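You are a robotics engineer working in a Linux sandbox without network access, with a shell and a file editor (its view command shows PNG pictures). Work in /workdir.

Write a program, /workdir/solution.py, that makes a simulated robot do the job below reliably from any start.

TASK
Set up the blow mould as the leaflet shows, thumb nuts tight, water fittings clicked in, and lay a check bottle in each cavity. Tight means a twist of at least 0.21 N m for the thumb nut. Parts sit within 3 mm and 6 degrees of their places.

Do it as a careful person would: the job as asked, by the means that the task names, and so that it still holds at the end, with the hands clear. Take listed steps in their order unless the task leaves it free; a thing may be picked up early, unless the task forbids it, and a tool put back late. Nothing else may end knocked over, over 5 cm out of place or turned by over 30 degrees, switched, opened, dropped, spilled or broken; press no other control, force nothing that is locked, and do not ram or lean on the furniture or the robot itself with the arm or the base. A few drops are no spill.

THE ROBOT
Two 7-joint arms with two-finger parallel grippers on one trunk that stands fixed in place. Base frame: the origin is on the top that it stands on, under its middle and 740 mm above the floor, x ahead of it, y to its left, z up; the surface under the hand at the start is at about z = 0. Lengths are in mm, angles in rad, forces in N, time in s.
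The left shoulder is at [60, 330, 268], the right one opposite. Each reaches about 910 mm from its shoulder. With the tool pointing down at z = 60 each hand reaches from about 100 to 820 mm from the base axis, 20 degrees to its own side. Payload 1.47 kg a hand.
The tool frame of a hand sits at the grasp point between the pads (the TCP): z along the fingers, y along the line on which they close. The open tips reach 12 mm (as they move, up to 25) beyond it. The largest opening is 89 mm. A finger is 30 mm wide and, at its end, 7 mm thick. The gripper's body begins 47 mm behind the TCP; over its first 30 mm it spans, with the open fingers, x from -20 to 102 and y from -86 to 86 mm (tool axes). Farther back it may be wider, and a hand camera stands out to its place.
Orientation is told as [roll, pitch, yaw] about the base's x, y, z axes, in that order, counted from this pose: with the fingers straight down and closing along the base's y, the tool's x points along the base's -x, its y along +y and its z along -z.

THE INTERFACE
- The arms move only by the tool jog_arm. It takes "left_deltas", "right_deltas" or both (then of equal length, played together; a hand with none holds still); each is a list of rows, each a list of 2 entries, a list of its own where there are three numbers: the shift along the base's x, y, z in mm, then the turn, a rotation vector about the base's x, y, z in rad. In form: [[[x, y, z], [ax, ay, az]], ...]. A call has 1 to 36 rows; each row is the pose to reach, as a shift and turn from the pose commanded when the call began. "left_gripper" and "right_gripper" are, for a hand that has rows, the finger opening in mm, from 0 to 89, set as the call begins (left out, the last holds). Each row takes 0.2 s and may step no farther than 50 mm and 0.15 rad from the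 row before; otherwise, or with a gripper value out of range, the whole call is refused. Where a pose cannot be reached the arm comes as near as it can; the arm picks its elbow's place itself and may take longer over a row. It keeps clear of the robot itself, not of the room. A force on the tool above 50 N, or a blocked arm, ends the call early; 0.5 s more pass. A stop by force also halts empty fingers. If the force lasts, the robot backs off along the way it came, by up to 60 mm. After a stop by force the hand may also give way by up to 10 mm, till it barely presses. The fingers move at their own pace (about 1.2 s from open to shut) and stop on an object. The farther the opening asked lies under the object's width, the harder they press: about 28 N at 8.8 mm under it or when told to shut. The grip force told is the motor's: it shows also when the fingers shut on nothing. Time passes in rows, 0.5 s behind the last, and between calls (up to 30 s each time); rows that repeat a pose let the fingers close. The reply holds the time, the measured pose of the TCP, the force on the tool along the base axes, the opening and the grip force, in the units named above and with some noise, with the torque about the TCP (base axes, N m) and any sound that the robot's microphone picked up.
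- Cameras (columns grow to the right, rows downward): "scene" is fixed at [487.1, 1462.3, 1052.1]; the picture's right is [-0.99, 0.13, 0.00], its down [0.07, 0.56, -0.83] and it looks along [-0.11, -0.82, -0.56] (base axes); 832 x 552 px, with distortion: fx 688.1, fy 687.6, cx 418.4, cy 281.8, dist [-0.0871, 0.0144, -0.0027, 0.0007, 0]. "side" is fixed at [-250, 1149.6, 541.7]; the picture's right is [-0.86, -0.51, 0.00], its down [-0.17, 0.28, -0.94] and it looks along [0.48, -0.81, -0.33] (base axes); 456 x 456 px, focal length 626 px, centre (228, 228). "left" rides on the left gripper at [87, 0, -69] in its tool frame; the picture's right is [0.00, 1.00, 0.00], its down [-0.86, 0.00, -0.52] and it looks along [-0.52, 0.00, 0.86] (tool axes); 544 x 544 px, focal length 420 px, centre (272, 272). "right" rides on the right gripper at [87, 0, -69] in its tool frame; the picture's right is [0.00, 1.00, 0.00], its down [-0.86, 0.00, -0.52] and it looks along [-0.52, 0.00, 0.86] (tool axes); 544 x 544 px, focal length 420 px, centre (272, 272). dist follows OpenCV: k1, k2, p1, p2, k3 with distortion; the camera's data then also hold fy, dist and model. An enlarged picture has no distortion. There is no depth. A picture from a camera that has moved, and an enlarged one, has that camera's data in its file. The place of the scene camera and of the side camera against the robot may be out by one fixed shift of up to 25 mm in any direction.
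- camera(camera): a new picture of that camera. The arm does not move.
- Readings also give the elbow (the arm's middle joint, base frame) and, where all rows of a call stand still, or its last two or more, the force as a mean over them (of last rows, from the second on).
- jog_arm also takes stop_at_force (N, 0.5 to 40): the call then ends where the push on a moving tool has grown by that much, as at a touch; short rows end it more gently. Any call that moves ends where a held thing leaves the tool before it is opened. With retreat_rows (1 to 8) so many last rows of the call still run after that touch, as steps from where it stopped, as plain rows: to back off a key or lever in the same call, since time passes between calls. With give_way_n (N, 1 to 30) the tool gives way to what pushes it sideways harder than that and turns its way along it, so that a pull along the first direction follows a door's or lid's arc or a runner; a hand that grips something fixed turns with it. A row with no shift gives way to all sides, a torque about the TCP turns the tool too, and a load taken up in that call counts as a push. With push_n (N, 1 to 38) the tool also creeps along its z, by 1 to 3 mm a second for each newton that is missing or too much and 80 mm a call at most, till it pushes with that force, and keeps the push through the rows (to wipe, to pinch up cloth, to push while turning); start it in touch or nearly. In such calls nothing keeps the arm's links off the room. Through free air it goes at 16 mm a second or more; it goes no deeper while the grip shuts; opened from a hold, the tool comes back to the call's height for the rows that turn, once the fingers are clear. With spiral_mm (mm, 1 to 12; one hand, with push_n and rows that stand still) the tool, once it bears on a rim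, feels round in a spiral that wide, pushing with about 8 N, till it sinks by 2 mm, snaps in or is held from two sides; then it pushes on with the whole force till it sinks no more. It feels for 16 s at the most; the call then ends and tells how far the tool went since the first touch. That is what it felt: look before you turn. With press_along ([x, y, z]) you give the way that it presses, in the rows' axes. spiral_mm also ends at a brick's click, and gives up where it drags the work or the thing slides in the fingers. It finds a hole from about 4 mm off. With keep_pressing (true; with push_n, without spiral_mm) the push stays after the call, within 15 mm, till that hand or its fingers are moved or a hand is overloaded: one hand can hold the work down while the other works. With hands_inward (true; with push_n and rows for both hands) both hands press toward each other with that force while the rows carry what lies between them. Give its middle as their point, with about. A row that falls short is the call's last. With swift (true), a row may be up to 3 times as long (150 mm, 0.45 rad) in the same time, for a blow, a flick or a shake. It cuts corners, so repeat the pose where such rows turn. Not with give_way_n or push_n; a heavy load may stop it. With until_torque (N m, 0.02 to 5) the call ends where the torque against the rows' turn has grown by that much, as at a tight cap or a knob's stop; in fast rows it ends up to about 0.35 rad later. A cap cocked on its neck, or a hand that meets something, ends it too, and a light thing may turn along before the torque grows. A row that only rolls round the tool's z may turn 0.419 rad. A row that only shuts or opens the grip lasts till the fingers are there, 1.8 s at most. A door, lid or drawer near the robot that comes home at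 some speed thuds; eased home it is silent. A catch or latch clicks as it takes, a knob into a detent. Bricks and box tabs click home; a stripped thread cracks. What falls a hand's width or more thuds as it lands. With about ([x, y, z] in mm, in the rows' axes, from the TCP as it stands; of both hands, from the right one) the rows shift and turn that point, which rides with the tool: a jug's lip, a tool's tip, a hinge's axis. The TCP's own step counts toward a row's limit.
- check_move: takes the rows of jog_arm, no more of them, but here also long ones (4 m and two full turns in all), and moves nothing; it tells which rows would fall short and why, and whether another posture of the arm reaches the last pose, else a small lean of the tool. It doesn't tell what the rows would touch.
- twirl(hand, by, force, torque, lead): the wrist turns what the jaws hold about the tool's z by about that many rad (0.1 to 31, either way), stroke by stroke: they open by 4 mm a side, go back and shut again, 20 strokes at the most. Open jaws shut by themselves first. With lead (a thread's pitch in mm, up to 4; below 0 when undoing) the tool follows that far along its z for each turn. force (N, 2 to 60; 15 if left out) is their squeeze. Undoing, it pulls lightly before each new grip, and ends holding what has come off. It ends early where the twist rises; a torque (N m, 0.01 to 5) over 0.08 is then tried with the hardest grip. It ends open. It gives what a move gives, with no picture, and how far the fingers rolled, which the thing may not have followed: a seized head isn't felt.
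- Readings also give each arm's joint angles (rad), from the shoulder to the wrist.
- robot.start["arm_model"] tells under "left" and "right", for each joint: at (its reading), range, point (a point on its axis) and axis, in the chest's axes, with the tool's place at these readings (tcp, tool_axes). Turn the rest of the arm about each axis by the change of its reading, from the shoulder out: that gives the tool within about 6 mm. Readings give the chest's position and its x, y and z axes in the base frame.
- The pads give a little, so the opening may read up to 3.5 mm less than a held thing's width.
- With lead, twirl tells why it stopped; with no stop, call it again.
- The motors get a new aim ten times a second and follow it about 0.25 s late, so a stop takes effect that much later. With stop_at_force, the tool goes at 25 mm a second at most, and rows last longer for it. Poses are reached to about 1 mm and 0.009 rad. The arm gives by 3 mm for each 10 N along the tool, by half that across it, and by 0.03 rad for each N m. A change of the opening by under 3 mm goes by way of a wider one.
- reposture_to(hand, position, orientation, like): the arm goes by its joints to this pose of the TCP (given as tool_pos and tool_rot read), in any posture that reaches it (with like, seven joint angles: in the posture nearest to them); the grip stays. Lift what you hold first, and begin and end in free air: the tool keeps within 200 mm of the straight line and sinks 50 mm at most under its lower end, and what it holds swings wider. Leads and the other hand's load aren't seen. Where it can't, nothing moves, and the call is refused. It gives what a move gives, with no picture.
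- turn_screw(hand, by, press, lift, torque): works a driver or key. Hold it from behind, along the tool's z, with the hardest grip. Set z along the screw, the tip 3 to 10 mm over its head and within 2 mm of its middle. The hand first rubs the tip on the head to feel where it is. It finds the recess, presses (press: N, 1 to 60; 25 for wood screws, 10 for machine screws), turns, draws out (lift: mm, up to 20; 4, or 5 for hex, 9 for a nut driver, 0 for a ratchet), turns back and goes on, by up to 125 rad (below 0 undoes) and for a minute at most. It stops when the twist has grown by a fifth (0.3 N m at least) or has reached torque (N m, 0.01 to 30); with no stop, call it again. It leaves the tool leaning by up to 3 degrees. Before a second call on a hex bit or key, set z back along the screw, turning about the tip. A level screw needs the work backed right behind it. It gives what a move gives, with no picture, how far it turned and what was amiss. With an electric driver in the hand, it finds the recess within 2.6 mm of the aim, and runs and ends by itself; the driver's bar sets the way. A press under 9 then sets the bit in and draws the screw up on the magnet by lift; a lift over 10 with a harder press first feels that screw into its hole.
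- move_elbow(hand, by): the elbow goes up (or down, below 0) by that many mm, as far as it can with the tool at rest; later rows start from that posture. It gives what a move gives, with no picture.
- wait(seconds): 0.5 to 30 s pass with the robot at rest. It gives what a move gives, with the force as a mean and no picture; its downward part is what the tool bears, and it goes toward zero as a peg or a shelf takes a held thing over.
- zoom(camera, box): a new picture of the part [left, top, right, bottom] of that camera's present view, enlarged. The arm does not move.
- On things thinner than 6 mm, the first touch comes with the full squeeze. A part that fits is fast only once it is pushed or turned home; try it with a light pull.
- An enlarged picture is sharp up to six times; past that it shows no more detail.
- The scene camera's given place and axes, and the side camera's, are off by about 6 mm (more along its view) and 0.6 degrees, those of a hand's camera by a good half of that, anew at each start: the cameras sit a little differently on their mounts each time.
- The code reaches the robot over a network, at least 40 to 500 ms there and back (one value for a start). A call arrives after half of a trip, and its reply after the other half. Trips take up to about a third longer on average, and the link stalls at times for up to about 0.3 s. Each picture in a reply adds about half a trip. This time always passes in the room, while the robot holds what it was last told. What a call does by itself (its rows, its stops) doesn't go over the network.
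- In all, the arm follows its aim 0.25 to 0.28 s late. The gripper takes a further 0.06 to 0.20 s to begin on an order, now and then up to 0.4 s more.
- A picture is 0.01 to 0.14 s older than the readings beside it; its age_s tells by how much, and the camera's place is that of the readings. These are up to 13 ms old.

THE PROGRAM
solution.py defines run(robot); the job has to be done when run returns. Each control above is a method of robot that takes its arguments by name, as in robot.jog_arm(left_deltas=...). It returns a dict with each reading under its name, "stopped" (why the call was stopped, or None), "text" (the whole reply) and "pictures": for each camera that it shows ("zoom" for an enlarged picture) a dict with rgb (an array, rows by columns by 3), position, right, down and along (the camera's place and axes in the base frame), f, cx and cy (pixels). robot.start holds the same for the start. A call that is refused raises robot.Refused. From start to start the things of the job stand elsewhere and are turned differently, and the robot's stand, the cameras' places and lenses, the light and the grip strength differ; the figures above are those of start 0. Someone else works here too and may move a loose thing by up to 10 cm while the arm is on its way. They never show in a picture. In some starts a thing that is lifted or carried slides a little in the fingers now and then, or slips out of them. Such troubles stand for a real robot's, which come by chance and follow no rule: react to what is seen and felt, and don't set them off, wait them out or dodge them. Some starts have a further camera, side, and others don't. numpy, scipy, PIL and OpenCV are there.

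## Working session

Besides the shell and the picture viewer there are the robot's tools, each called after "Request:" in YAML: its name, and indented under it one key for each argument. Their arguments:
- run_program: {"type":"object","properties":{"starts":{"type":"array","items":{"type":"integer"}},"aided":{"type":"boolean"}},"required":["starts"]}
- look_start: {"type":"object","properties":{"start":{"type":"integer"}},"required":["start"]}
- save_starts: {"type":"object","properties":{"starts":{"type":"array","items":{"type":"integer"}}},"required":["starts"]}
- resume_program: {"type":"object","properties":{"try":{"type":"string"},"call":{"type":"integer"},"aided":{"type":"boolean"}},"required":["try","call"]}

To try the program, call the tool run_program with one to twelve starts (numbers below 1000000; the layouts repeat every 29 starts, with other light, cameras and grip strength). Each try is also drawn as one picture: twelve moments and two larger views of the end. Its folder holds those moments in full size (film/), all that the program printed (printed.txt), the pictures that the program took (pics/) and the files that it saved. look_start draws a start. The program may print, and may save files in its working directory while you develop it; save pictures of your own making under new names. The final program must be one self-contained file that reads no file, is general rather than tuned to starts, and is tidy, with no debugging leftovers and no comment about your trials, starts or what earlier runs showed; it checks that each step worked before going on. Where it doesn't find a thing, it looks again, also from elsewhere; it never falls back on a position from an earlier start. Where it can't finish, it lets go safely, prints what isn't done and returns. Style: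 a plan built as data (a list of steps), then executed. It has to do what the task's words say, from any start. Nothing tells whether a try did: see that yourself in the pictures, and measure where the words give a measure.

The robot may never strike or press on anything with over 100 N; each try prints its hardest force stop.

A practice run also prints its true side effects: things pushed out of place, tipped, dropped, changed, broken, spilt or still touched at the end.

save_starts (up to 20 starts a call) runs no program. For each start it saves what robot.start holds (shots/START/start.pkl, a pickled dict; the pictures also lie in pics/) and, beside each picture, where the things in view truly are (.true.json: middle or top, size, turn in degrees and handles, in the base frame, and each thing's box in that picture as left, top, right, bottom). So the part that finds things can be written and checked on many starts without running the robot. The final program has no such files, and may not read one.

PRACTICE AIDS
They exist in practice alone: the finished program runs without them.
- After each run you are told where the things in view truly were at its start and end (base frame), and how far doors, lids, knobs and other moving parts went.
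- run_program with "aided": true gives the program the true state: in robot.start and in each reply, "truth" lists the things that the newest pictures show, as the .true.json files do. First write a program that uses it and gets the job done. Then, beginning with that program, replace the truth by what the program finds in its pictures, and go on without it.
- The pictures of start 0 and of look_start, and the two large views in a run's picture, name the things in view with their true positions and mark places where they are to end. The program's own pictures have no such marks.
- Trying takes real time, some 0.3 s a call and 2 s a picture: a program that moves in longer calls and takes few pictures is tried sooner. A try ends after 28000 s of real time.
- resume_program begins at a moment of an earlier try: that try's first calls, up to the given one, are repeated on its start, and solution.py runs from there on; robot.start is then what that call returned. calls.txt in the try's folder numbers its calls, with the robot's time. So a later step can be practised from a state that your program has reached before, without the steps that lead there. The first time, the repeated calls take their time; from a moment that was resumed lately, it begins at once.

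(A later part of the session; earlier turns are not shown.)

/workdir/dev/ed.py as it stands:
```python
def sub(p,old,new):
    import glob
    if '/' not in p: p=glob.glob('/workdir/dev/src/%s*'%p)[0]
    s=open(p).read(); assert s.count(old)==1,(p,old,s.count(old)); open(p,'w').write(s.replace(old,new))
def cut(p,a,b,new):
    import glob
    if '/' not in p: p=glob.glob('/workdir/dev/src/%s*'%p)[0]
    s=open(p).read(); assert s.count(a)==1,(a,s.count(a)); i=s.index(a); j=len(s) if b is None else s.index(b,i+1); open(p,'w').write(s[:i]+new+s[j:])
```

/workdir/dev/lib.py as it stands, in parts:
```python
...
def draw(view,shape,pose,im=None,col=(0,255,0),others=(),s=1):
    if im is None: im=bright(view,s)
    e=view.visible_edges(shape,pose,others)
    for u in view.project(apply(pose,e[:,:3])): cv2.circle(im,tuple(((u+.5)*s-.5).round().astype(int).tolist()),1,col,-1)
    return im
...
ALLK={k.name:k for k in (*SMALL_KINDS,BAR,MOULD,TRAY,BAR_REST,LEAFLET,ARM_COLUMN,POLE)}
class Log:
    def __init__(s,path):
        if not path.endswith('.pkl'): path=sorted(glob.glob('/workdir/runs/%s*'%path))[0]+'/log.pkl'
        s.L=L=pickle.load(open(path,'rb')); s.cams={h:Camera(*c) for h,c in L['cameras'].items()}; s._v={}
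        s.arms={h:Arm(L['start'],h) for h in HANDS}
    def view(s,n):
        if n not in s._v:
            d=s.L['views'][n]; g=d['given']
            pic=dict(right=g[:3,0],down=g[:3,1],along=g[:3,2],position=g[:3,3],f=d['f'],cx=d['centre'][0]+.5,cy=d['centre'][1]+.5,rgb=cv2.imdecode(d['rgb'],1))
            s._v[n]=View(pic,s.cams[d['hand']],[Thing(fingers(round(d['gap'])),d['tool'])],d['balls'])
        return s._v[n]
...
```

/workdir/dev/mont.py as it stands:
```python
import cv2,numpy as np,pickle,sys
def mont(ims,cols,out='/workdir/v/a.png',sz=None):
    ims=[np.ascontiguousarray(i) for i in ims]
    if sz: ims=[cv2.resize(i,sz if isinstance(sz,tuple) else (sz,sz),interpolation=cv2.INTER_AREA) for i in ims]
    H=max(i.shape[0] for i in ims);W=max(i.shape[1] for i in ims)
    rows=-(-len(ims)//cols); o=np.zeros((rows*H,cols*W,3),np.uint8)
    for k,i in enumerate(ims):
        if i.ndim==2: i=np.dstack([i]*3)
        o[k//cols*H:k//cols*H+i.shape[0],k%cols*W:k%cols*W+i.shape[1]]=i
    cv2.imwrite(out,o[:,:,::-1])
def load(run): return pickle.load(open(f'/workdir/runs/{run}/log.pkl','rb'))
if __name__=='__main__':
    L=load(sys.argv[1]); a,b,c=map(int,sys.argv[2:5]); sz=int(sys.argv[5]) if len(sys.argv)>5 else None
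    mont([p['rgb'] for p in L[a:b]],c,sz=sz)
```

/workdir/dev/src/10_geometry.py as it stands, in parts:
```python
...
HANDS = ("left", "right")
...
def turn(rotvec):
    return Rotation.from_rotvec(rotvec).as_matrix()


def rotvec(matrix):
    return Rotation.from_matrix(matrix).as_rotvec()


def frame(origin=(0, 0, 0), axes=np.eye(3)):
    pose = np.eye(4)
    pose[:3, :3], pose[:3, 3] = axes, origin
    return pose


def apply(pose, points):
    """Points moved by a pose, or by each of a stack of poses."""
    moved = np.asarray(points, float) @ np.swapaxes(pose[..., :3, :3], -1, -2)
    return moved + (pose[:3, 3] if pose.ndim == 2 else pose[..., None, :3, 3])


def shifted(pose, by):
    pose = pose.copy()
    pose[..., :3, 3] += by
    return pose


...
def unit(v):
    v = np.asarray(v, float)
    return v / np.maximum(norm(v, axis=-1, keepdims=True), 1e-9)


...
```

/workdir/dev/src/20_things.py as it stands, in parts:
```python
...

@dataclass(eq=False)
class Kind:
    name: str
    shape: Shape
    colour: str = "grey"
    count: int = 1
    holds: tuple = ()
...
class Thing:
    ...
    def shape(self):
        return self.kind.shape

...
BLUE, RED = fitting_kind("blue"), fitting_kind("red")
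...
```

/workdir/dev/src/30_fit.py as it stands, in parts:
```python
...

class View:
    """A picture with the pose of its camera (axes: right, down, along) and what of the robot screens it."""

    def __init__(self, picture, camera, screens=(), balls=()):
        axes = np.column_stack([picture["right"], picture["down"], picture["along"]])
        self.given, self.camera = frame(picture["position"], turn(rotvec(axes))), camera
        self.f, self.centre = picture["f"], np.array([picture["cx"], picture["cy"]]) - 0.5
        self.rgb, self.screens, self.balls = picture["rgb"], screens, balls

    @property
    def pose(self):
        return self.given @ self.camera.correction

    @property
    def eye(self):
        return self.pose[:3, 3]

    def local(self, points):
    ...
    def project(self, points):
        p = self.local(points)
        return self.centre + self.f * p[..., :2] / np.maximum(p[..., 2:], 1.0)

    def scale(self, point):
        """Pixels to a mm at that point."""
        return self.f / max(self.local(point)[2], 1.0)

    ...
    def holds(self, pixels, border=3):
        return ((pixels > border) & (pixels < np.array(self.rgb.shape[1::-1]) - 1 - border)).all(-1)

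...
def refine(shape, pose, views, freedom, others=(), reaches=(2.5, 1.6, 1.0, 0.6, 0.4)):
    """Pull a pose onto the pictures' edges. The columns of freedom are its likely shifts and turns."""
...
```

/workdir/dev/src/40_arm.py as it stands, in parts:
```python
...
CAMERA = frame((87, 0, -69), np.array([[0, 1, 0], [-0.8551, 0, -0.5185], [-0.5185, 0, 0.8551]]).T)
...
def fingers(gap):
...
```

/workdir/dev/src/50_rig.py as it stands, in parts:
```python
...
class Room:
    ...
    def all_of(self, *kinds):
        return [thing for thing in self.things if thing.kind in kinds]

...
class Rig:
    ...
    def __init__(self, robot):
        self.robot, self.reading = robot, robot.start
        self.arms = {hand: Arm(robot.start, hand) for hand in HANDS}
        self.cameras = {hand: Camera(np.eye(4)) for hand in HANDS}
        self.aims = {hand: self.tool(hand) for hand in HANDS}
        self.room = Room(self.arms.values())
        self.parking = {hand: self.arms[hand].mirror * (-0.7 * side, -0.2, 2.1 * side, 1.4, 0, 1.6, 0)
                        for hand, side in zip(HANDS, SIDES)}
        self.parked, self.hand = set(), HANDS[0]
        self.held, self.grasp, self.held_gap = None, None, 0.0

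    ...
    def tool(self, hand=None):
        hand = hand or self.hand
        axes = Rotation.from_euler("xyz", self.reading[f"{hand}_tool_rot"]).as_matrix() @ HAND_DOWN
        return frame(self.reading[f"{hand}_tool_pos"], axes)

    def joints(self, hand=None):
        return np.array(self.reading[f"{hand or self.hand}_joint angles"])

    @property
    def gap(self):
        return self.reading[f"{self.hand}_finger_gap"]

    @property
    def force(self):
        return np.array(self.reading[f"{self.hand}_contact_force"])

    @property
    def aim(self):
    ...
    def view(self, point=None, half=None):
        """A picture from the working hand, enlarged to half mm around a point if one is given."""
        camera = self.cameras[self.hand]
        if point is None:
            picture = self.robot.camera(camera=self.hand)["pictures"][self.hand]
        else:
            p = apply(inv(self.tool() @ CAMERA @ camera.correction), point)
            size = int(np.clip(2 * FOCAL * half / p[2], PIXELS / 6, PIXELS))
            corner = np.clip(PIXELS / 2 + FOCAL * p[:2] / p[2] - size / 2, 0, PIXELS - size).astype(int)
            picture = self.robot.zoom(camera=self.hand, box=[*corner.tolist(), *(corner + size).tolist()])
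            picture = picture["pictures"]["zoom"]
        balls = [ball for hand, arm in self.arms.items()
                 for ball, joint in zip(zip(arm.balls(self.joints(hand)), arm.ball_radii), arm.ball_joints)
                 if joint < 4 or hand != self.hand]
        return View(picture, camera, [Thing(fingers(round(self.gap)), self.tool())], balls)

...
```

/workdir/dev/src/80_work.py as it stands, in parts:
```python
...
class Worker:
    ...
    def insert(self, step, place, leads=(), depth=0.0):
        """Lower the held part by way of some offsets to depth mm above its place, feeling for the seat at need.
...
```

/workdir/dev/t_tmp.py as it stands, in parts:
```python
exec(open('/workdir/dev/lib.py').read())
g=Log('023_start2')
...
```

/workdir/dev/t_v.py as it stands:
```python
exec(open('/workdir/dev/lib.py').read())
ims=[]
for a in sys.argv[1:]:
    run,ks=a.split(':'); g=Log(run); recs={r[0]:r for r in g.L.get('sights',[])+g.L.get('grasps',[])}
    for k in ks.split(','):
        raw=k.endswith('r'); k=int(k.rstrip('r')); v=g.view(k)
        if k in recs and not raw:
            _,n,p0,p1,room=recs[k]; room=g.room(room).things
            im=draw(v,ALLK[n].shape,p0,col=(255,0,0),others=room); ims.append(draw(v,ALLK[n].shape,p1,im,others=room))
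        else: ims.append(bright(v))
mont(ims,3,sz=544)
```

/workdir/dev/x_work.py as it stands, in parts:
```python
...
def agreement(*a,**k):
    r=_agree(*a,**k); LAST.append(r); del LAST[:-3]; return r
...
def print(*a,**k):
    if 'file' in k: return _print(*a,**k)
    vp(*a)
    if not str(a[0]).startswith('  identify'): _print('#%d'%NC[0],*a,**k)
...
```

```bash
cd /workdir; python3 - <<'E'
import sys; sys.path.insert(0,'dev')
from ed import *
sub('30','''@dataclass(eq=False)
class Camera:
    """What is learnt of a hand camera: how it sits on its mount, and the bench's tint in its pictures."""
    correction: np.ndarray
    tint: np.ndarray = None
''','''def given_pose(picture):
    """The pose that a picture gives for its camera, with the axes right, down and along."""
    axes = np.column_stack([picture["right"], picture["down"], picture["along"]])
    return frame(picture["position"], turn(rotvec(axes)))


@dataclass(eq=False)
class Camera:
    """A hand camera: its given pose on the tool, the correction to that, and the bench's tint in its pictures."""
    mount: np.ndarray
    correction: np.ndarray
    tint: np.ndarray = None
''')
cut('30','class View:','    @property\n    def pose','''class View:
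    """A picture with the pose of its camera, and what of the robot screens it."""

    def __init__(self, picture, camera, jaws, balls):
        self.given, self.camera, self.rgb = given_pose(picture), camera, picture["rgb"]
        self.f, self.centre = picture["f"], np.array([picture["cx"], picture["cy"]]) - 0.5
        self.tool = self.given @ inv(camera.mount)
        self.screens, self.balls = [Thing(jaws, self.tool)], balls

''')
sub('50','''        self.cameras = {hand: Camera(np.eye(4)) for hand in HANDS}
        self.aims = {hand: self.tool(hand) for hand in HANDS}
''','''        self.aims = {hand: self.tool(hand) for hand in HANDS}
        self.cameras = {hand: Camera(inv(self.tool(hand)) @ given_pose(robot.start["pictures"][hand]), np.eye(4))
                        for hand in HANDS}
''')
sub('50','p = apply(inv(self.tool() @ CAMERA @ camera.correction), point)','p = apply(inv(self.tool() @ camera.mount @ camera.correction), point)')
sub('50','View(picture, camera, [Thing(fingers(round(self.gap)), self.tool())], balls)','View(picture, camera, fingers(round(self.gap)), balls)')
sub('dev/lib.py',"s.cams={h:Camera(*c) for h,c in L['cameras'].items()}; s._v={}","""s._v={}
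        def mount(h):
            m=np.array([inv(d['tool'])@d['given'] for d in L['views'] if d['hand']==h]); m=np.median(m,0); return frame(m[:3,3],turn(rotvec(m[:3,:3])))
        s.cams={h:Camera(*c) if len(c)==3 else Camera(mount(h),*c) for h,c in L['cameras'].items()}""")
sub('dev/lib.py',"[Thing(fingers(round(d['gap'])),d['tool'])]","fingers(round(d['gap']))")
E
cat > dev/t_ray.py <<'E'
exec(open('/workdir/dev/lib.py').read())
# agreement against the shift along the ray
for run in sys.argv[1:]:
    g=Log(run); print(run)
    for n,name,p0,p1,room in g.L['grasps']:
        v=g.view(n); k=ALLK[name]; others=g.room(room).things
        prior=v.tool@inv(g.L['views'][n]['tool'])@p0; tool=v.tool
        ray=unit(apply(prior,k.shape.middle)-v.eye); across=np.cross(tool[:3,1],ray)
        fr=np.zeros((6,6)); fr[:3,0]=across*1.0; fr[:3,1]=tool[:3,1]*0.3; fr[3:,3:]=tool[:3,:3]@np.diag([.004,.05,.004])
        out=[]
        for d in (-9,-6,-4,-2,0,2,4,6,9):
            p=refine(k.shape,shifted(prior,ray*d),[v],fr,others,(1.6,1,.6,.4,.3))
            out.append(agreement(k.shape,p,[v],others))
            if d==0: dd=inv(tool)@p@inv(inv(tool)@prior); m=apply(inv(tool)@prior,k.shape.middle); s0=(apply(dd,m)-m,rotvec(dd[:3,:3])[1])
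        print('%4d %-18s'%(n,name),np.array(out),'raw %.2f'%agreement(k.shape,prior,[v],others),s0[0].round(1),'%.2f'%s0[1])
E
python3 dev/t_ray.py 023_start2 023_start6 023_start17 023_start20
```

```text
023_start2
  46 base insert        [0.41 0.51 0.58 0.7  0.73 0.64 0.52 0.5  0.43] raw 0.66 [0.2 0.1 0.2] 0.01
  50 base insert        [0.4  0.47 0.38 0.52 0.68 0.82 0.66 0.55 0.52] raw 0.43 [-0.4 -0.  -0.4] 0.02
  56 base insert        [0.39 0.46 0.42 0.57 0.82 0.73 0.67 0.52 0.39] raw 0.45 [-0.5  0.3 -0.4] 0.00
  60 neck insert        [0.33 0.37 0.41 0.51 0.67 0.71 0.6  0.51 0.49] raw 0.54 [-0.3  0.2 -0.3] 0.00
  64 neck insert        [0.42 0.46 0.55 0.67 0.73 0.53 0.48 0.46 0.48] raw 0.51 [0.6 0.2 0.6] 0.01
  68 body insert        [0.43 0.43 0.49 0.71 0.73 0.44 0.3  0.31 0.27] raw 0.47 [0.5 0.1 0.5] -0.01
  72 body insert        [0.28 0.35 0.39 0.61 0.88 0.52 0.37 0.39 0.36] raw 0.43 [-0.8  0.3 -0.7] 0.00
  76 clamp bar          [0.47 0.66 0.65 0.77 0.85 0.76 0.61 0.48 0.5 ] raw 0.65 [0.5 0.2 0.5] 0.00
  82 clamp bar          [0.41 0.59 0.66 0.76 0.85 0.84 0.7  0.59 0.52] raw 0.65 [-0.3  0.3 -0.2] 0.00
  88 clamp bar          [0.51 0.61 0.69 0.77 0.87 0.76 0.64 0.51 0.47] raw 0.58 [0.4 0.2 0.4] 0.00
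  93 clamp bar          [0.45 0.61 0.71 0.81 0.89 0.82 0.63 0.53 0.39] raw 0.68 [-0.6  0.2 -0.6] 0.00
  97 clamp bar          [0.46 0.54 0.53 0.76 0.84 0.9  0.77 0.58 0.54] raw 0.64 [0.2 0.2 0.2] -0.00
 101 thumb nut          [0.4  0.43 0.46 0.52 0.65 0.73 0.73 0.69 0.55] raw 0.54 [0.1 0.1 0.1] 0.04
 108 thumb nut          [0.42 0.51 0.57 0.66 0.75 0.76 0.71 0.6  0.49] raw 0.56 [0.3 0.1 0.3] 0.01
023_start6
  55 base insert        [0.41 0.41 0.48 0.54 0.7  0.78 0.62 0.52 0.44] raw 0.31 [-0.7  0.  -0.7] 0.00
  59 base insert        [0.5  0.49 0.55 0.66 0.82 0.68 0.51 0.5  0.4 ] raw 0.65 [-0.2  0.1 -0.2] 0.02
  63 neck insert        [0.45 0.49 0.57 0.66 0.73 0.51 0.51 0.47 0.43] raw 0.64 [ 0.4 -0.   0.3] 0.01
  67 neck insert        [0.39 0.42 0.44 0.57 0.68 0.71 0.6  0.56 0.56] raw 0.44 [-0.4 -0.1 -0.4] 0.03
  71 body insert        [0.25 0.37 0.49 0.62 0.72 0.33 0.32 0.36 0.25] raw 0.72 [0. 0. 0.] 0.00
  75 body insert        [0.3  0.33 0.43 0.54 0.82 0.64 0.42 0.39 0.32] raw 0.56 [-0.3 -0.3 -0.2] 0.01
  79 clamp bar          [0.51 0.55 0.63 0.65 0.87 0.86 0.69 0.57 0.55] raw 0.65 [-0.  -0.3 -0. ] -0.00
  83 clamp bar          [0.37 0.61 0.6  0.68 0.9  0.86 0.68 0.6  0.55] raw 0.69 [-0.1 -0.3 -0.1] -0.00
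  87 thumb nut          [0.51 0.56 0.6  0.68 0.7  0.66 0.62 0.55 0.5 ] raw 0.59 [ 0.2 -0.2  0.2] -0.01
  91 thumb nut          [0.45 0.63 0.7  0.78 0.78 0.75 0.72 0.62 0.56] raw 0.75 [0.1 0.  0.1] 0.01
  95 blue water fitting [0.47 0.56 0.7  0.72 0.79 0.79 0.8  0.75 0.72] raw 0.48 [-0.7  0.1 -0.6] 0.00
  99 red water fitting  [0.46 0.52 0.66 0.75 0.76 0.77 0.78 0.74 0.71] raw 0.46 [-0.7 -0.  -0.6] -0.01
 103 guide bush         [0.58 0.63 0.69 0.76 0.82 0.82 0.69 0.66 0.62] raw 0.75 [ 0.1 -0.2  0.1] -0.01
 107 guide bush         [0.49 0.56 0.6  0.63 0.74 0.77 0.74 0.68 0.61] raw 0.43 [-0.7 -0.1 -0.6] -0.01
 111 guide pin          [0.66 0.68 0.65 0.69 0.71 0.71 0.74 0.58 0.62] raw 0.60 [0.3 0.  0.3] 0.01
 115 guide pin          [0.5  0.57 0.67 0.72 0.73 0.69 0.72 0.69 0.65] raw 0.66 [ 0.1 -0.2  0.1] 0.01
 126 guide pin          [0.46 0.58 0.65 0.67 0.68 0.71 0.71 0.69 0.7 ] raw 0.64 [0.  0.3 0. ] 0.00
 130 check bottle       [0.43 0.49 0.59 0.6  0.67 0.58 0.47 0.39 0.37] raw 0.60 [-0.2 -0.1 -0.2] -0.02
 134 check bottle       [0.3  0.33 0.55 0.62 0.7  0.65 0.64 0.59 0.37] raw 0.60 [-0.3  0.1 -0.3] 0.00
023_start17
  47 base insert        [0.39 0.47 0.48 0.54 0.65 0.82 0.68 0.51 0.47] raw 0.30 [-0.7 -0.1 -0.7] -0.01
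  51 base insert        [0.36 0.45 0.58 0.65 0.84 0.71 0.64 0.55 0.44] raw 0.78 [ 0.  -0.2  0. ] -0.00
  55 neck insert        [0.42 0.43 0.43 0.52 0.75 0.72 0.61 0.53 0.48] raw 0.43 [-0.6 -0.2 -0.5] 0.00
  59 neck insert        [0.43 0.42 0.47 0.62 0.74 0.65 0.53 0.49 0.42] raw 0.58 [-0.4 -0.2 -0.3] -0.00
  63 body insert        [0.29 0.32 0.39 0.6  0.86 0.57 0.39 0.38 0.31] raw 0.57 [-0.3 -0.2 -0.3] 0.00
  67 body insert        [0.3  0.31 0.36 0.58 0.88 0.57 0.39 0.36 0.28] raw 0.52 [-0.4 -0.2 -0.4] 0.00
  71 clamp bar          [0.48 0.55 0.64 0.63 0.8  0.86 0.75 0.6  0.52] raw 0.69 [-0.3 -0.2 -0.2] -0.01
  75 clamp bar          [0.49 0.56 0.6  0.62 0.85 0.88 0.72 0.6  0.55] raw 0.76 [-0.1 -0.2 -0.1] 0.00
  79 thumb nut          [0.52 0.58 0.63 0.7  0.7  0.68 0.62 0.54 0.46] raw 0.56 [-0.3  0.2 -0.3] -0.01
  83 thumb nut          [0.45 0.58 0.64 0.76 0.82 0.8  0.8  0.78 0.58] raw 0.75 [-0.  -0.2 -0. ] 0.02
  87 thumb nut          [0.56 0.59 0.67 0.72 0.77 0.75 0.68 0.57 0.43] raw 0.73 [-0.   0.2 -0. ] 0.00
  91 blue water fitting [0.69 0.68 0.69 0.72 0.74 0.75 0.8  0.74 0.64] raw 0.68 [0.1 0.3 0.1] 0.01
  95 red water fitting  [0.56 0.52 0.66 0.72 0.73 0.73 0.71 0.68 0.64] raw 0.55 [-0.4  0.2 -0.4] -0.00
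  99 guide bush         [0.65 0.65 0.66 0.7  0.81 0.84 0.78 0.68 0.59] raw 0.72 [ 0.  -0.2  0. ] 0.00
 103 guide bush         [0.58 0.6  0.63 0.7  0.77 0.84 0.74 0.62 0.62] raw 0.74 [-0.1 -0.1 -0.1] -0.00
 107 guide pin          [0.42 0.53 0.59 0.7  0.74 0.74 0.69 0.65 0.64] raw 0.59 [-0.4 -0.  -0.4] -0.01
 111 guide pin          [0.51 0.57 0.68 0.71 0.74 0.74 0.74 0.68 0.64] raw 0.68 [-0.2 -0.  -0.2] -0.00
 115 check bottle       [0.35 0.5  0.56 0.62 0.62 0.66 0.6  0.49 0.48] raw 0.59 [0.1 0.2 0.1] 0.00
 119 check bottle       [0.33 0.5  0.47 0.52 0.6  0.67 0.68 0.45 0.43] raw 0.56 [-0.1  0.2 -0.1] -0.00
023_start20
  46 base insert        [0.35 0.47 0.52 0.58 0.76 0.77 0.65 0.55 0.48] raw 0.74 [-0.1  0.1 -0.1] -0.00
  50 base insert        [0.35 0.46 0.53 0.6  0.76 0.78 0.59 0.58 0.53] raw 0.70 [-0.2  0.1 -0.2] -0.00
  54 neck insert        [0.34 0.38 0.36 0.55 0.7  0.69 0.64 0.53 0.45] raw 0.66 [0.2 0.  0.2] 0.00
  58 neck insert        [0.32 0.36 0.34 0.47 0.72 0.67 0.55 0.51 0.43] raw 0.69 [ 0.1 -0.1  0.1] 0.01
  62 body insert        [0.28 0.39 0.4  0.66 0.8  0.6  0.35 0.39 0.32] raw 0.72 [ 0.2 -0.1  0.2] -0.01
  66 body insert        [0.38 0.4  0.48 0.65 0.78 0.4  0.36 0.38 0.27] raw 0.69 [ 0.2 -0.1  0.2] -0.00
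  70 clamp bar          [0.57 0.63 0.67 0.67 0.84 0.82 0.64 0.44 0.44] raw 0.81 [-0.2 -0.1 -0.2] -0.00
  74 clamp bar          [0.38 0.44 0.47 0.66 0.87 0.88 0.7  0.56 0.49] raw 0.84 [-0.2 -0.1 -0.1] -0.00
  78 thumb nut          [0.48 0.54 0.58 0.63 0.7  0.72 0.67 0.59 0.5 ] raw 0.69 [ 0.  -0.1  0. ] 0.01
  82 thumb nut          [0.43 0.51 0.7  0.78 0.82 0.77 0.68 0.61 0.5 ] raw 0.52 [ 0.5 -0.1  0.5] -0.00
  86 blue water fitting [0.58 0.62 0.66 0.71 0.79 0.81 0.76 0.73 0.71] raw 0.76 [0.1 0.1 0.1] 0.02
  90 red water fitting  [0.56 0.63 0.71 0.82 0.87 0.81 0.6  0.57 0.54] raw 0.37 [ 0.6 -0.1  0.6] 0.02
  94 guide bush         [0.61 0.65 0.66 0.74 0.8  0.84 0.73 0.66 0.59] raw 0.79 [0.1 0.  0.1] 0.00
  98 guide bush         [0.63 0.65 0.66 0.74 0.84 0.88 0.75 0.64 0.63] raw 0.82 [-0.  -0.1 -0. ] -0.00
 102 guide pin          [0.52 0.66 0.63 0.68 0.75 0.74 0.76 0.71 0.65] raw 0.60 [-0.2 -0.2 -0.2] -0.01
 107 guide pin          [0.64 0.65 0.65 0.62 0.71 0.73 0.78 0.71 0.66] raw 0.71 [0.  0.1 0. ] -0.01
 111 check bottle       [0.29 0.3  0.58 0.66 0.74 0.65 0.68 0.53 0.36] raw 0.67 [ 0.3 -0.1  0.3] -0.02
 115 check bottle       [0.31 0.51 0.61 0.68 0.75 0.67 0.67 0.54 0.33] raw 0.65 [ 0.  -0.1  0. ] -0.02
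```

```bash
cd /workdir; f(){ sed -e 's/ | [a-z]*: the joints allow[^|]*//g' -e 's/left_mean force: \(\[[^]]*\]\) | right_mean force: \(\[[^]]*\]\)/mean \1 \2/' | cut -c1-330; }; awk '/grasp v108/,/sight v110/' runs/023_start2/verbose.txt | f; for s in 17 20; do awk '/STEP thumb nut on the far/,/STEP guide bush on the blue/' runs/023_start$s/verbose.txt | awk '/grasp v/{p=1} /sight v/{p=0} /STEP/{print} p' | f; done; grep -m2 "joints allow" runs/023_start2/verbose.txt | cut -c1-500
```

```text
  grasp v108 slide [-0.35 -0.25 -0.24] turn [-0.27  8.24  0.  ] agree [0.58 0.48]
  mould v109 vs own [-0.46 -0.42  0.  ] vs mean [-1.01 -0.82  0.  ] yaw -1.1 agree 0.82
   #401 jog_a l [ -0.8  -0.6 -14.4] 4 {'stop_at_force': 4} -> [ 372.7 -152.    92.5] F [-0.3  0.   0.2] gap 27.6 
   #402 jog_a l [ 0.   0.  -5.3] 4 {'stop_at_force': 4} -> [ 372.9 -151.    89.1] F [ 0.6  0.5 -0.7] gap 26.3 | stopped in row 4 (left hand): the force on the tool changed by as much as was asked; the commanded pose now lies on the row's line, as far along as the tool got
   #403 twirl l   {'by': 20, 'lead': 1.25, 'torque': 0.32} -> [ 373.8 -152.3   99.5] F [-0.6  1.1 -0.2] gap 0.1 mean [-0.11, -0.3, 1.62] [0.12, -0.13, 0.02] | fingers rolled: 5.411 | strokes: 2 | stopped: the grip shut on nothing
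   #404 jog_a l [0 0 0] 1 {'left_gripper': 37.4} -> [ 374.7 -152.2   98.8] F [-0.4  0.1  0.3] gap 36.8 mean [-0.03, -0.05, 0.31] [0.13, 0.23, 0.11]
  sight v110 thumb nut shift [ 0.05 -2.86  0.  ] turn 0.000 merit 0.19
== STEP thumb nut on the far stud call 273 real 620
  grasp v79 slide [-0.61 -0.1  -0.42] turn [ -0.1  -21.34  -0.  ] agree [0.82 0.77]
  mould v80 vs own [ 0.2  -0.65  0.  ] vs mean [ 0.4  -0.87 -0.  ] yaw -0.7 agree 0.86
   #289 jog_a r [  0.4  -0.4 -14. ] 4 {'stop_at_force': 4} -> [373.4 249.3  90.7] F [-0.4 -0.3 -0.3] gap 27.2 
   #290 jog_a r [ 0.   0.  -5.1] 4 {'stop_at_force': 4} -> [373.3 249.   85.8] F [ 0.6 -0.5 -0.6] gap 25.9 | stopped in row 4 (right hand): the force on the tool changed by as much as was asked; the commanded pose now lies on the row's line, as far along as the tool got
   #291 twirl r   {'by': 20, 'lead': 1.25, 'torque': 0.32} -> [372.8 250.   81.4] F [ 0.2  0.  -0.3] gap 39.9 mean [0.15, -0.06, -0.06] [0.03, 0.21, -0.2] | fingers rolled: 19.548 | strokes: 7
   #292 twirl r   {'by': 20, 'lead': 1.25, 'torque': 0.32} -> [372.5 249.7  79. ] F [-0.5 -0.2 -0.1] gap 39.1 mean [0.15, 0.02, 0.1] [0.0, -0.03, 0.03] | fingers rolled: 15.533 | strokes: 6
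   #293 twirl r   {'by': 20, 'lead': 1.25, 'torque': 0.32} -> [372.2 250.5  78.3] F [ 0.  -0.2  0.7] gap 40.2 mean [0.17, -0.06, 0.05] [0.03, 0.02, -0.04] | fingers rolled: 2.583 | strokes: 4 | stopped: the twist at the wrist rose to the torque asked for
   #294 jog_a r [0 0 0] 1 {'right_gripper': 37.4} -> [372.2 250.5  78.3] F [0.4 0.  0. ] gap 37.2 mean [-0.05, -0.11, 0.04] [-0.01, 0.11, -0.01] | 
   #295 jog_a r [-0.2 -0.1 21.1] 3  -> [371.6 251.1 100. ] F [-0.4 -0.3 -0.6] gap 37.2 
== STEP thumb nut on the near stud call 296 real 825
  grasp v83 slide [0.15 0.04 0.28] turn [ 0.02 12.09  0.02] agree [0.72 0.69]
   #314 jog_a l [  0.2   0.3 -64.9] 13 {'stop_at_force': 2.5} -> [ 304.1 -272.4   42.1] F [-0.4 -0.1 -1.4] gap 25.4 
   #315 jog_a l [-0.4 -0.5  0.5] 1  -> [ 302.5 -273.    43.4] F [ 0.3 -0.2 -0.6] gap 25.4 
   #316 jog_a l [ -0.   0. -10.] 5 {'stop_at_force': 2.5} -> [ 304.1 -274.9   33.6] F [-0.1  0.5  0.3] gap 25.4 | stopped in row 5 (left hand): the force on the tool changed by as much as was asked; the commanded pose now lies on the row's line, as far along as the tool got
   #317 jog_a l [0 0 0] 1 {'left_gripper': 37.4} -> [ 303.8 -273.8   33.4] F [ 0.   0.1 -0.3] gap 37.0 mean [-0.01, -0.01, -0.3] [-0.08, -0.15, -0.07]
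   #318 jog_a l [ 0.  -0.  69.5] 7  -> [ 301.1 -274.   102.2] F [-0.5  0.3 -0.2] gap 37.0 
   #319 repos l    -> [ 225.2 -283.5  154.1] F [0.4 0.5 0.2] gap 37.0 
   #320 repos l    -> [ 224.5 -260.   211.1] F [-1.   0.8 -0.3] gap 37.0 
   #321 jog_a l [0 0 0] 1 {'left_gripper': 89.0} -> [ 224.  -260.2  210.8] F [-0.8  0.8 -0.1] gap 89.0 mean [0.19, 0.09, -0.03] [0.1, -0.01, 0.03]
   #323 repos l    -> [ 376.7 -260.   210.5] F [0.3 0.3 0.3] gap 89.0 
  identify#17 ['nut'] [ 301. -281.    7.] -> thumb nut [ 299.4 -280.3    7. ] tilt 0 merit 0.81 0.2s
 move thumb nut [ 299. -280.    7.] right c3.2(1.8 0.8 0.2) tilt 0->0 open 14 tip [0. 0. 5.] end [237. 250.  48.] 1s
   #325 repos l    -> [618.6 355.5 489.8] F [ 0.  -0.5  0.5] gap 89.0 
   #326 repos l    -> [114.7 831.7 408.1] F [ 0.1 -0.8  1. ] gap 89.0 
   #327 repos r    -> [ 404.7 -538.9  261.9] F [ 0.2  0.9 -0.4] gap 37.2 
   #328 repos r    -> [ 299.1 -280.8  104.7] F [-0.1 -0.2 -0.1] gap 37.2 
   #329 jog_a r [0 0 0] 1 {'right_gripper': 41.4} -> [ 299.1 -281.   104.5] F [ 0.4 -0.1  0.2] gap 41.0 mean [0.05, -0.09, -0.17] [-0.27, -0.29, 0.32] | 
  grasp v87 slide [ 0.03 -0.25 -0.27] turn [-0.1  -6.09 -0.  ] agree [0.82 0.82]
  mould v88 vs own [ 0.18 -0.69  0.  ] vs mean [ 0.38 -0.87 -0.  ] yaw 0.1 agree 0.85
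   #341 jog_a r [  0.9  -2.  -12.7] 4 {'stop_at_force': 4} -> [237.4 246.6  91.8] F [ 0.2  0.4 -0.7] gap 27.6 
   #342 jog_a r [0.2 0.8 0.2] 1  -> [238.2 249.3  91.7] F [-0.4  0.6 -0.4] gap 27.6 
   #343 jog_a r [ 0.   0.  -4.8] 4 {'stop_at_force': 4} -> [237.8 248.6  88. ] F [-0.7 -0.5 -0.1] gap 27.6 
   #344 twirl r   {'by': 20, 'lead': 1.25, 'torque': 0.32} -> [236.9 250.1  82.5] F [ 0.3 -0.1 -0.3] gap 42.1 mean [0.08, -0.08, 0.04] [-0.08, -0.08, -0.13] | fingers rolled: 19.373 | strokes: 7
   #345 twirl r   {'by': 20, 'lead': 1.25, 'torque': 0.32} -> [237.2 250.   79.3] F [0.1 0.3 0.8] gap 40.0 mean [0.06, 0.0, -0.14] [-0.07, 0.04, -0.12] | fingers rolled: 15.708 | strokes: 6
   #346 twirl r   {'by': 20, 'lead': 1.25, 'torque': 0.32} -> [237.  250.1  78.3] F [ 0.2 -0.1  0. ] gap 39.4 mean [0.05, 0.38, 0.11] [0.07, 0.23, 0.02] | fingers rolled: 3.211 | strokes: 4 | stopped: the twist at the wrist rose to the torque asked for
   #347 jog_a r [0 0 0] 1 {'right_gripper': 37.4} -> [237.  250.1  78.2] F [ 0.1 -0.4 -0.3] gap 37.5 mean [0.02, -0.02, -0.04] [0.12, -0.14, -0.22] | 
   #348 jog_a r [-0.   0.  20.9] 3  -> [237.5 249.5 100.1] F [-0.7 -0.1  0.1] gap 37.9 
== STEP blue water fitting on the blue side call 349 real 1076
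  grasp v91 slide [0.06 0.25 0.45] turn [ 0.11 17.7   0.02] agree [0.55 0.51]
  mould v92 vs own [-0.23 -0.42  0.  ] vs mean [ 0.01 -0.6   0.  ] yaw 0.1 agree 0.80
   #364 jog_a r [ -0.5  -1.4 -30.8] 8 {'stop_at_force': 4} -> [223.7 373.3  86.5] F [-0.5 -0.2 -1.1] gap 16.9 
   #365 jog_a r [-0.2 -0.5 -0.1] 1  -> [222.9 372.   86.6] F [-0.1 -0.6  0.6] gap 16.9 
   #366 jog_a r [ 0.  0. -9.] 6 {'stop_at_force': 4} -> [223.6 373.   79.7] F [ 0.2 -0.2  1.1] gap 16.9 | stopped in row 6 (right hand): the force on the tool changed by as much as was asked; the commanded pose now lies on the row's line, as far along as the tool got
   #367 jog_a r [0 0 0] 6 {'push_n': 30, 'press_along': [0, 0, -1]} -> [224.1 374.7  69.6] F [ -4.2 -16.7  26.5] gap 16.9 mean [-0.08, -0.07, 0.03] [-2.68, -9.11, 15.76] | | heard: snap
   #368 jog_a r [0 0 0] 1 {'right_gripper': 27.0} -> [224.  374.5  69.6] F [ 0.8 -0.1  0.7] gap 26.7 mean [0.2, -0.11, 0.05] [0.2, -0.21, 0.49] | 
   #369 jog_a r [ 0.   0.  33.3] 4  -> [223.3 371.7  82.9] F [-0.2 -0.8  0.5] gap 26.7 
== STEP red water fitting on the red side call 370 real 1117
  grasp v95 slide [-0.9   0.06 -0.63] turn [  0.36 -10.16   0.01] agree [0.87 0.85]
  mould v96 vs own [ 0.23 -0.65  0.  ] vs mean [ 0.39 -0.83  0.  ] yaw -1.3 agree 0.92
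   #384 jog_a r [  0.3   0.5 -32.3] 9 {'stop_at_force': 4} -> [224.7 122.8  85.7] F [-0.2 -0.9 -0.2] gap 16.7 
   #385 jog_a r [ 0.2 -0.2 -0. ] 1  -> [224.7 123.   86.1] F [ 0.8  0.9 -0.9] gap 16.7 
   #386 jog_a r [ 0.   0.  -9.1] 7 {'stop_at_force': 4} -> [225.2 122.5  79.1] F [-0.1  0.5 -2.5] gap 16.7 | stopped in row 7 (right hand): the force on the tool changed by as much as was asked; the commanded pose now lies on the row's line, as far along as the tool got
   #387 jog_a r [0 0 0] 6 {'push_n': 30, 'press_along': [0, 0, -1]} -> [225.2 124.2  69.5] F [ -6.4 -12.7  27.3] gap 16.7 mean [0.02, -0.11, -0.07] [-4.33, -8.31, 17.95] | | heard: snap
   #388 jog_a r [0 0 0] 1 {'right_gripper': 27.0} -> [225.1 124.1  69.5] F [ 0.2 -0.3  0.5] gap 26.9 mean [-0.11, -0.03, 0.0] [-0.01, -0.24, 0.1] | 
   #389 jog_a r [ 0.1 -0.  30.5] 4  -> [225.7 121.9  85.8] F [ 0.3 -0.4 -0.1] gap 26.9 
== STEP guide bush on the blue side call 390 real 1153
== STEP thumb nut on the far stud call 278 real 555
  grasp v78 slide [0.23 0.07 0.4 ] turn [ 0.14 13.02 -0.  ] agree [0.74 0.65]
  mould v79 vs own [0.34 0.28 0.  ] vs mean [0.14 0.48 0.  ] yaw 1.3 agree 0.82
   #291 jog_a r [  0.1   0.9 -11.7] 3 {'stop_at_force': 4} -> [ 373.8 -149.    92.6] F [-0.5 -0.1 -1.2] gap 26.1 
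   #292 jog_a r [-0.2 -0.   0.3] 1  -> [ 373.6 -149.1   92.5] F [ 0.7 -0.5 -0.2] gap 26.1 
   #293 jog_a r [ 0.   0.  -4.6] 4 {'stop_at_force': 4} -> [ 373.4 -148.9   88.7] F [-0.1  0.9  0. ] gap 26.1 
   #294 twirl r   {'by': 20, 'lead': 1.25, 'torque': 0.32} -> [ 373.3 -149.5   83.4] F [ 0.8  0.3 -0.4] gap 39.3 mean [0.1, 0.05, 0.03] [-0.13, -0.15, 0.12] | fingers rolled: 19.548 | strokes: 7
   #295 twirl r   {'by': 20, 'lead': 1.25, 'torque': 0.32} -> [ 373.3 -149.9   79.5] F [ 0.4  0.1 -0.4] gap 39.3 mean [0.25, 0.35, 0.09] [0.17, -0.23, -0.01] | fingers rolled: 15.708 | strokes: 6
   #296 twirl r   {'by': 20, 'lead': 1.25, 'torque': 0.32} -> [ 373.2 -149.9   78.5] F [0.2 0.  0. ] gap 39.3 mean [-0.11, 0.03, 0.29] [0.02, -0.33, -0.01] | fingers rolled: 5.655 | strokes: 4 | stopped: the twist at the wrist rose to the torque asked for
   #297 jog_a r [0 0 0] 1 {'right_gripper': 37.4} -> [ 373.2 -149.9   78.5] F [ 0.1 -0.1  0.5] gap 37.2 mean [0.03, 0.16, -0.09] [0.05, -0.06, -0.11] | 
   #298 jog_a r [ 0.2  0.2 21.1] 3  -> [ 373.5 -149.4   99.5] F [-0.7  0.1  0. ] gap 37.2 
== STEP thumb nut on the near stud call 299 real 762
  grasp v82 slide [ 0.38 -0.3   0.49] turn [-0.09 -1.54 -0.  ] agree [0.68 0.69]
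  mould v83 vs own [0.2  0.36 0.  ] vs mean [0.   0.62 0.  ] yaw -1.0 agree 0.82
   #316 jog_a r [ -1.3   0.3 -13.8] 4 {'stop_at_force': 4} -> [ 235.7 -150.2   90.8] F [-0.6  0.5  0.1] gap 28.1 
   #317 jog_a r [0.1 0.4 0.1] 1  -> [ 236.4 -149.5   90.8] F [-0.6 -0.5 -0.2] gap 28.1 
   #318 jog_a r [ 0.  0. -5.] 4 {'stop_at_force': 4} -> [ 235.8 -150.    85.4] F [ 1.8 -3.7 -1.3] gap 27.7 | stopped in row 4 (right hand): the force on the tool changed by as much as was asked; the commanded pose now lies on the row's line, as far along as the tool got
   #319 twirl r   {'by': 20, 'lead': 1.25, 'torque': 0.32} -> [ 236.9 -149.9   82.6] F [ 0.7 -0.6  0. ] gap 41.7 mean [-0.08, -0.16, -0.12] [-0.14, -0.1, 0.14] | fingers rolled: 18.326 | strokes: 7
   #320 twirl r   {'by': 20, 'lead': 1.25, 'torque': 0.32} -> [ 236.9 -150.4   78.9] F [-0.1  0.   0.2] gap 41.7 mean [0.02, -0.16, 0.17] [-0.16, 0.32, -0.02] | fingers rolled: 15.708 | strokes: 6
   #321 twirl r   {'by': 20, 'lead': 1.25, 'torque': 0.32} -> [ 236.9 -150.1   77.8] F [ 0.1 -0.4  0.2] gap 42.0 mean [0.18, -0.03, -0.03] [0.13, 0.1, 0.04] | fingers rolled: 4.66 | strokes: 4 | stopped: the twist at the wrist rose to the torque asked for
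   #322 jog_a r [0 0 0] 1 {'right_gripper': 37.4} -> [ 236.9 -150.2   77.8] F [-0.3  0.3  0.4] gap 37.2 mean [-0.14, 0.08, 0.09] [-0.12, 0.19, -0.11] | 
   #323 jog_a r [-0.  -0.2 21.6] 3  -> [ 237.8 -150.7   99.1] F [ 0.5 -0.5 -1. ] gap 37.2 
== STEP blue water fitting on the blue side call 324 real 966
  grasp v86 slide [-0.13 -0.23  0.27] turn [-0.32 19.91  0.09] agree [0.82 0.84]
  mould v87 vs own [0.17 0.07 0.  ] vs mean [ 0.32 -0.19  0.  ] yaw 0.1 agree 0.93
   #341 jog_a l [  0.1  -0.5 -32.8] 9 {'stop_at_force': 4} -> [224.4 -26.3  87.6] F [ 0.3 -0.2  0.4] gap 17.0 
   #342 jog_a l [ 0.6 -0.3 -0.1] 1  -> [225.3 -27.1  87.5] F [-0.2  0.5  0.3] gap 17.0 
   #343 jog_a l [ 0.   0.  -8.8] 6 {'stop_at_force': 4} -> [225.2 -26.6  81.4] F [ 0.   1.  -1.2] gap 17.0 | stopped in row 6 (left hand): the force on the tool changed by as much as was asked; the commanded pose now lies on the row's line, as far along as the tool got
   #344 jog_a l [0 0 0] 2 {'push_n': 9, 'spiral_mm': 3.5, 'press_along': [0, 0, -1]} -> [225.4 -27.   74.8] F [ 0.3 -0.5  0.4] gap 17.0 mean [-1.36, 0.83, 7.13] [0.0, 0.05, 0.06]| the left tool went since the first touch: [0.2, 0.1, -4.2] | heard: snap | stopped in row 2 (left hand): it sank and bears again, or is held from two 
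   #345 jog_a l [0 0 0] 6 {'push_n': 30, 'press_along': [0, 0, -1]} -> [225.2 -27.9  72.5] F [-3.6 11.9 29.9] gap 17.0 mean [-4.21, 9.48, 24.44] [-0.05, 0.12, -0.1]
   #346 jog_a l [0 0 0] 1 {'left_gripper': 27.0} -> [225.1 -27.8  72.5] F [ 0.4  0.2 -0.7] gap 26.4 mean [-0.11, -0.14, 0.18] [0.03, 0.28, -0.01]
   #347 jog_a l [ 0.1  0.  30.8] 4  -> [225.5 -26.1  91.9] F [0.6 0.1 0.3] gap 27.0 
== STEP red water fitting on the red side call 348 real 1016
  grasp v90 slide [ 0.48 -0.15  0.35] turn [-0.23 19.81  0.07] agree [0.86 0.85]
  mould v91 vs own [ 0.4  -0.02  0.  ] vs mean [0.15 0.24 0.  ] yaw 0.5 agree 0.87
   #365 jog_a r [  0.3   0.1 -32.2] 9 {'stop_at_force': 4} -> [ 229.8 -277.2   85.2] F [ 0.1  0.3 -0.5] gap 16.5 
   #366 jog_a r [-0.1  0.4 -0.2] 1  -> [ 229.7 -277.1   85.2] F [ 0.7 -0.2 -0.4] gap 16.5 
   #367 jog_a r [ 0.  0. -9.] 6 {'stop_at_force': 4} -> [ 229.4 -276.6   81.7] F [-0.7  0.2  0.6] gap 16.5 | stopped in row 4 (right hand): the force on the tool changed by as much as was asked; the commanded pose now lies on the row's line, as far along as the tool got
   #368 jog_a r [0 0 0] 2 {'push_n': 9, 'spiral_mm': 3.5, 'press_along': [0, 0, -1]} -> [ 230.1 -277.5   74.7] F [-0.8  1.3  0.2] gap 16.5 mean [0.03, 0.05, 0.08] [-0.43, -0.31, 6.99] | | the right tool went since the first touch: [0.5, -0.8, -2.2] | stopped in row 2 (right hand): it sank and bears again, or is held from two sid
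   #369 jog_a r [0 0 0] 6 {'push_n': 30, 'press_along': [0, 0, -1]} -> [ 230.3 -277.    70.9] F [-11.1  -2.8  30.1] gap 16.5 mean [-0.11, 0.11, -0.04] [-9.56, -2.05, 24.54] | | heard: snap
   #370 jog_a r [0 0 0] 1 {'right_gripper': 23.0} -> [ 230.2 -277.    71.1] F [ 0.5  0.8 -0.1] gap 22.3 mean [0.11, 0.04, 0.11] [-0.23, 0.34, 0.07] | 
   #371 jog_a r [ 0.2 -0.6 32.7] 4  -> [ 229.9 -278.2   94.5] F [ 0.2 -0.2  1.1] gap 22.7 
== STEP guide bush on the blue side call 372 real 1069
```

```bash
cd /workdir; grep -h "sight.*\(bottle\|blue\)" runs/023_start17/verbose.txt runs/023_start20/verbose.txt runs/023_start6/verbose.txt; python3 dev/t_v.py 023_start17:93,117r,121r,117,121 023_start20:113r
```

```text
  sight v90 blue water fitting shift [-0.04 -0.99  0.  ] turn 0.000 merit 0.90
  sight v93 blue water fitting shift [-0.08 -0.    0.  ] turn 0.000 merit 0.87
  sight v114 check bottle shift [ 0.54 -0.62  0.  ] turn 0.006 merit 0.85
  sight v117 check bottle shift [ 0.58 -0.38  0.  ] turn 0.001 merit 0.77
  sight v118 check bottle shift [ 0.7  -0.52  0.  ] turn 0.007 merit 0.84
  sight v121 check bottle shift [ 0.06 -0.51  0.  ] turn 0.002 merit 0.70
  sight v85 blue water fitting shift [ 1.1  -0.84  0.  ] turn 0.000 merit 0.88
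  sight v88 blue water fitting shift [ 0.09 -0.32  0.  ] turn 0.000 merit 0.89
  sight v110 check bottle shift [0.13 0.14 0.  ] turn 0.002 merit 0.85
  sight v113 check bottle shift [ 0.93 -0.23  0.  ] turn 0.004 merit 0.80
  sight v114 check bottle shift [0.82 0.1  0.  ] turn 0.004 merit 0.84
  sight v117 check bottle shift [ 1.09 -0.03  0.  ] turn 0.004 merit 0.80
  sight v94 blue water fitting shift [ 0.27 -0.15  0.  ] turn 0.000 merit 0.89
  sight v97 blue water fitting shift [0.04 0.98 0.  ] turn 0.000 merit 0.84
  sight v129 check bottle shift [-0.34 -0.39  0.  ] turn 0.002 merit 0.80
  sight v132 check bottle shift [0.81 0.01 0.  ] turn 0.000 merit 0.74
  sight v133 check bottle shift [0.17 0.17 0.  ] turn 0.022 merit 0.80
  sight v136 check bottle shift [0.41 0.04 0.  ] turn 0.003 merit 0.75
```

View /workdir/v/a.png

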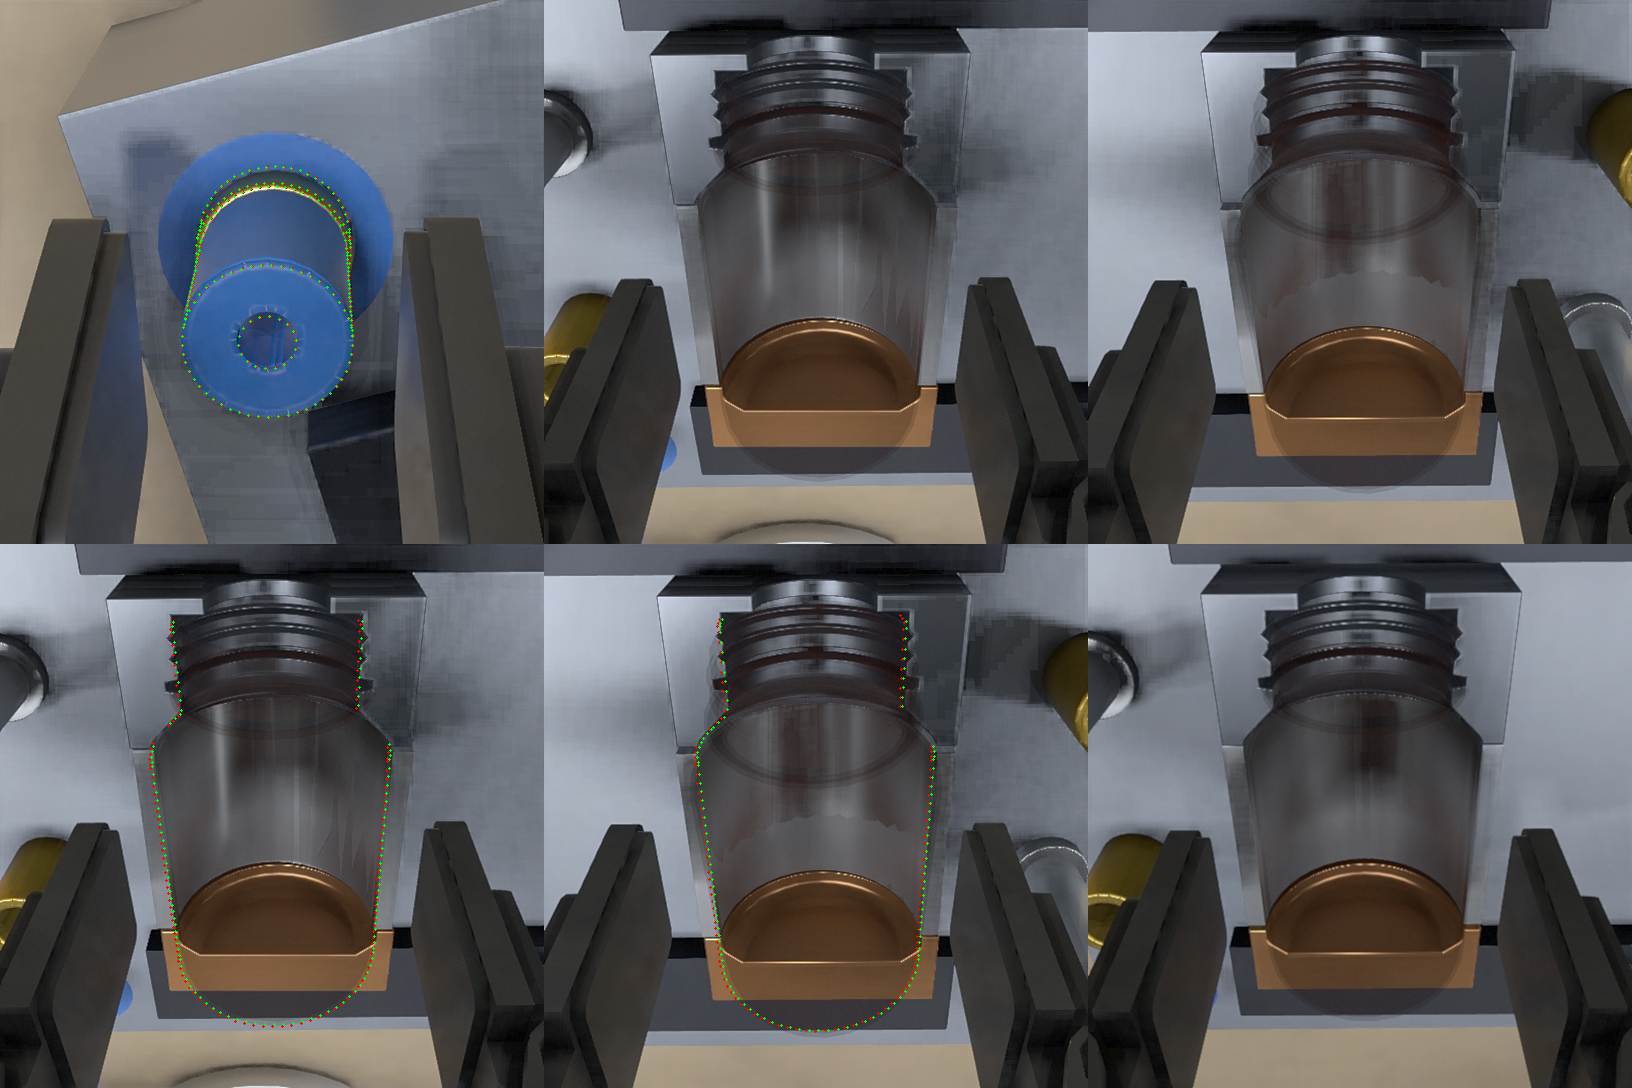

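```bash
cd /workdir; cat > dev/t_tmp.py <<'E'
exec(open('/workdir/dev/lib.py').read())
g=Log('023_start17'); room=g.room(); b=room.all_of(BLUE)[0]
ims=[]
for k in range(93,len(g.L['views'])):
    v=g.view(k)
    if v.holds(v.project(b.middle),20):
        im=draw(v,b.shape,b.pose); c=v.project(b.middle).astype(int); r=int(30*v.scale(b.middle))
        im=cv2.copyMakeBorder(im,r,r,r,r,0)[c[1]:c[1]+2*r,c[0]:c[0]+2*r]; im=cv2.resize(im,(400,400)); cv2.putText(im,str(k),(5,25),0,.8,(255,255,0),2); ims.append(im)
im=cv2.imread('runs/023_start17/film.png')[600:,:,::-1]
mont(ims,4); cv2.imwrite('v/b.png',cv2.resize(im[:,:,::-1],None,fx=1.3,fy=1.3))
E
python3 dev/t_tmp.py; awk '/STEP guide bush on the blue/,0' runs/023_start17/verbose.txt | grep -v "sight\|grasp\|mould v" | sed -e 's/ | [a-z]*: the joints allow[^|]*//g' -e 's/left_mean force.*//' | awk '/STEP|stopped|heard/' | cut -c1-200
```

```text
== STEP guide bush on the blue side call 390 real 1153
   #408 jog_a l [  0.    0.  -16.3] 11 {'stop_at_force': 4} -> [276.1 376.8  83. ] F [ 1.4  1.4 -0.4] gap 20.1 | stopped in row 6 (left hand): the force on the tool changed by as much as was asked; th
== STEP guide bush on the red side call 412 real 1204
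   #428 jog_a l [  0.    0.  -16.5] 12 {'stop_at_force': 4} -> [332.2 122.4  82.9] F [ 0.5 -0.2 -0.1] gap 19.9 | stopped in row 7 (left hand): the force on the tool changed by as much as was asked; th
== STEP guide pin on the blue side call 432 real 1248
== STEP guide pin on the red side call 451 real 1285
   #468 jog_a l [  0.    0.  -17.2] 12 {'stop_at_force': 4} -> [276.5 121.7  75.1] F [-0.9  0.1  0.3] gap 14.2 | stopped in row 12 (left hand): the force on the tool changed by as much as was asked; t
== STEP check bottle on the blue side call 471 real 1313
== STEP check bottle on the red side call 493 real 1360
   #510 jog_a r [  0.    0.  -20.6] 14 {'stop_at_force': 4} -> [303.4 183.1  91.8] F [-0.5 -1.1  0.6] gap 46.6 | stopped in row 14 (right hand): the force on the tool changed by as much as was asked; 
```

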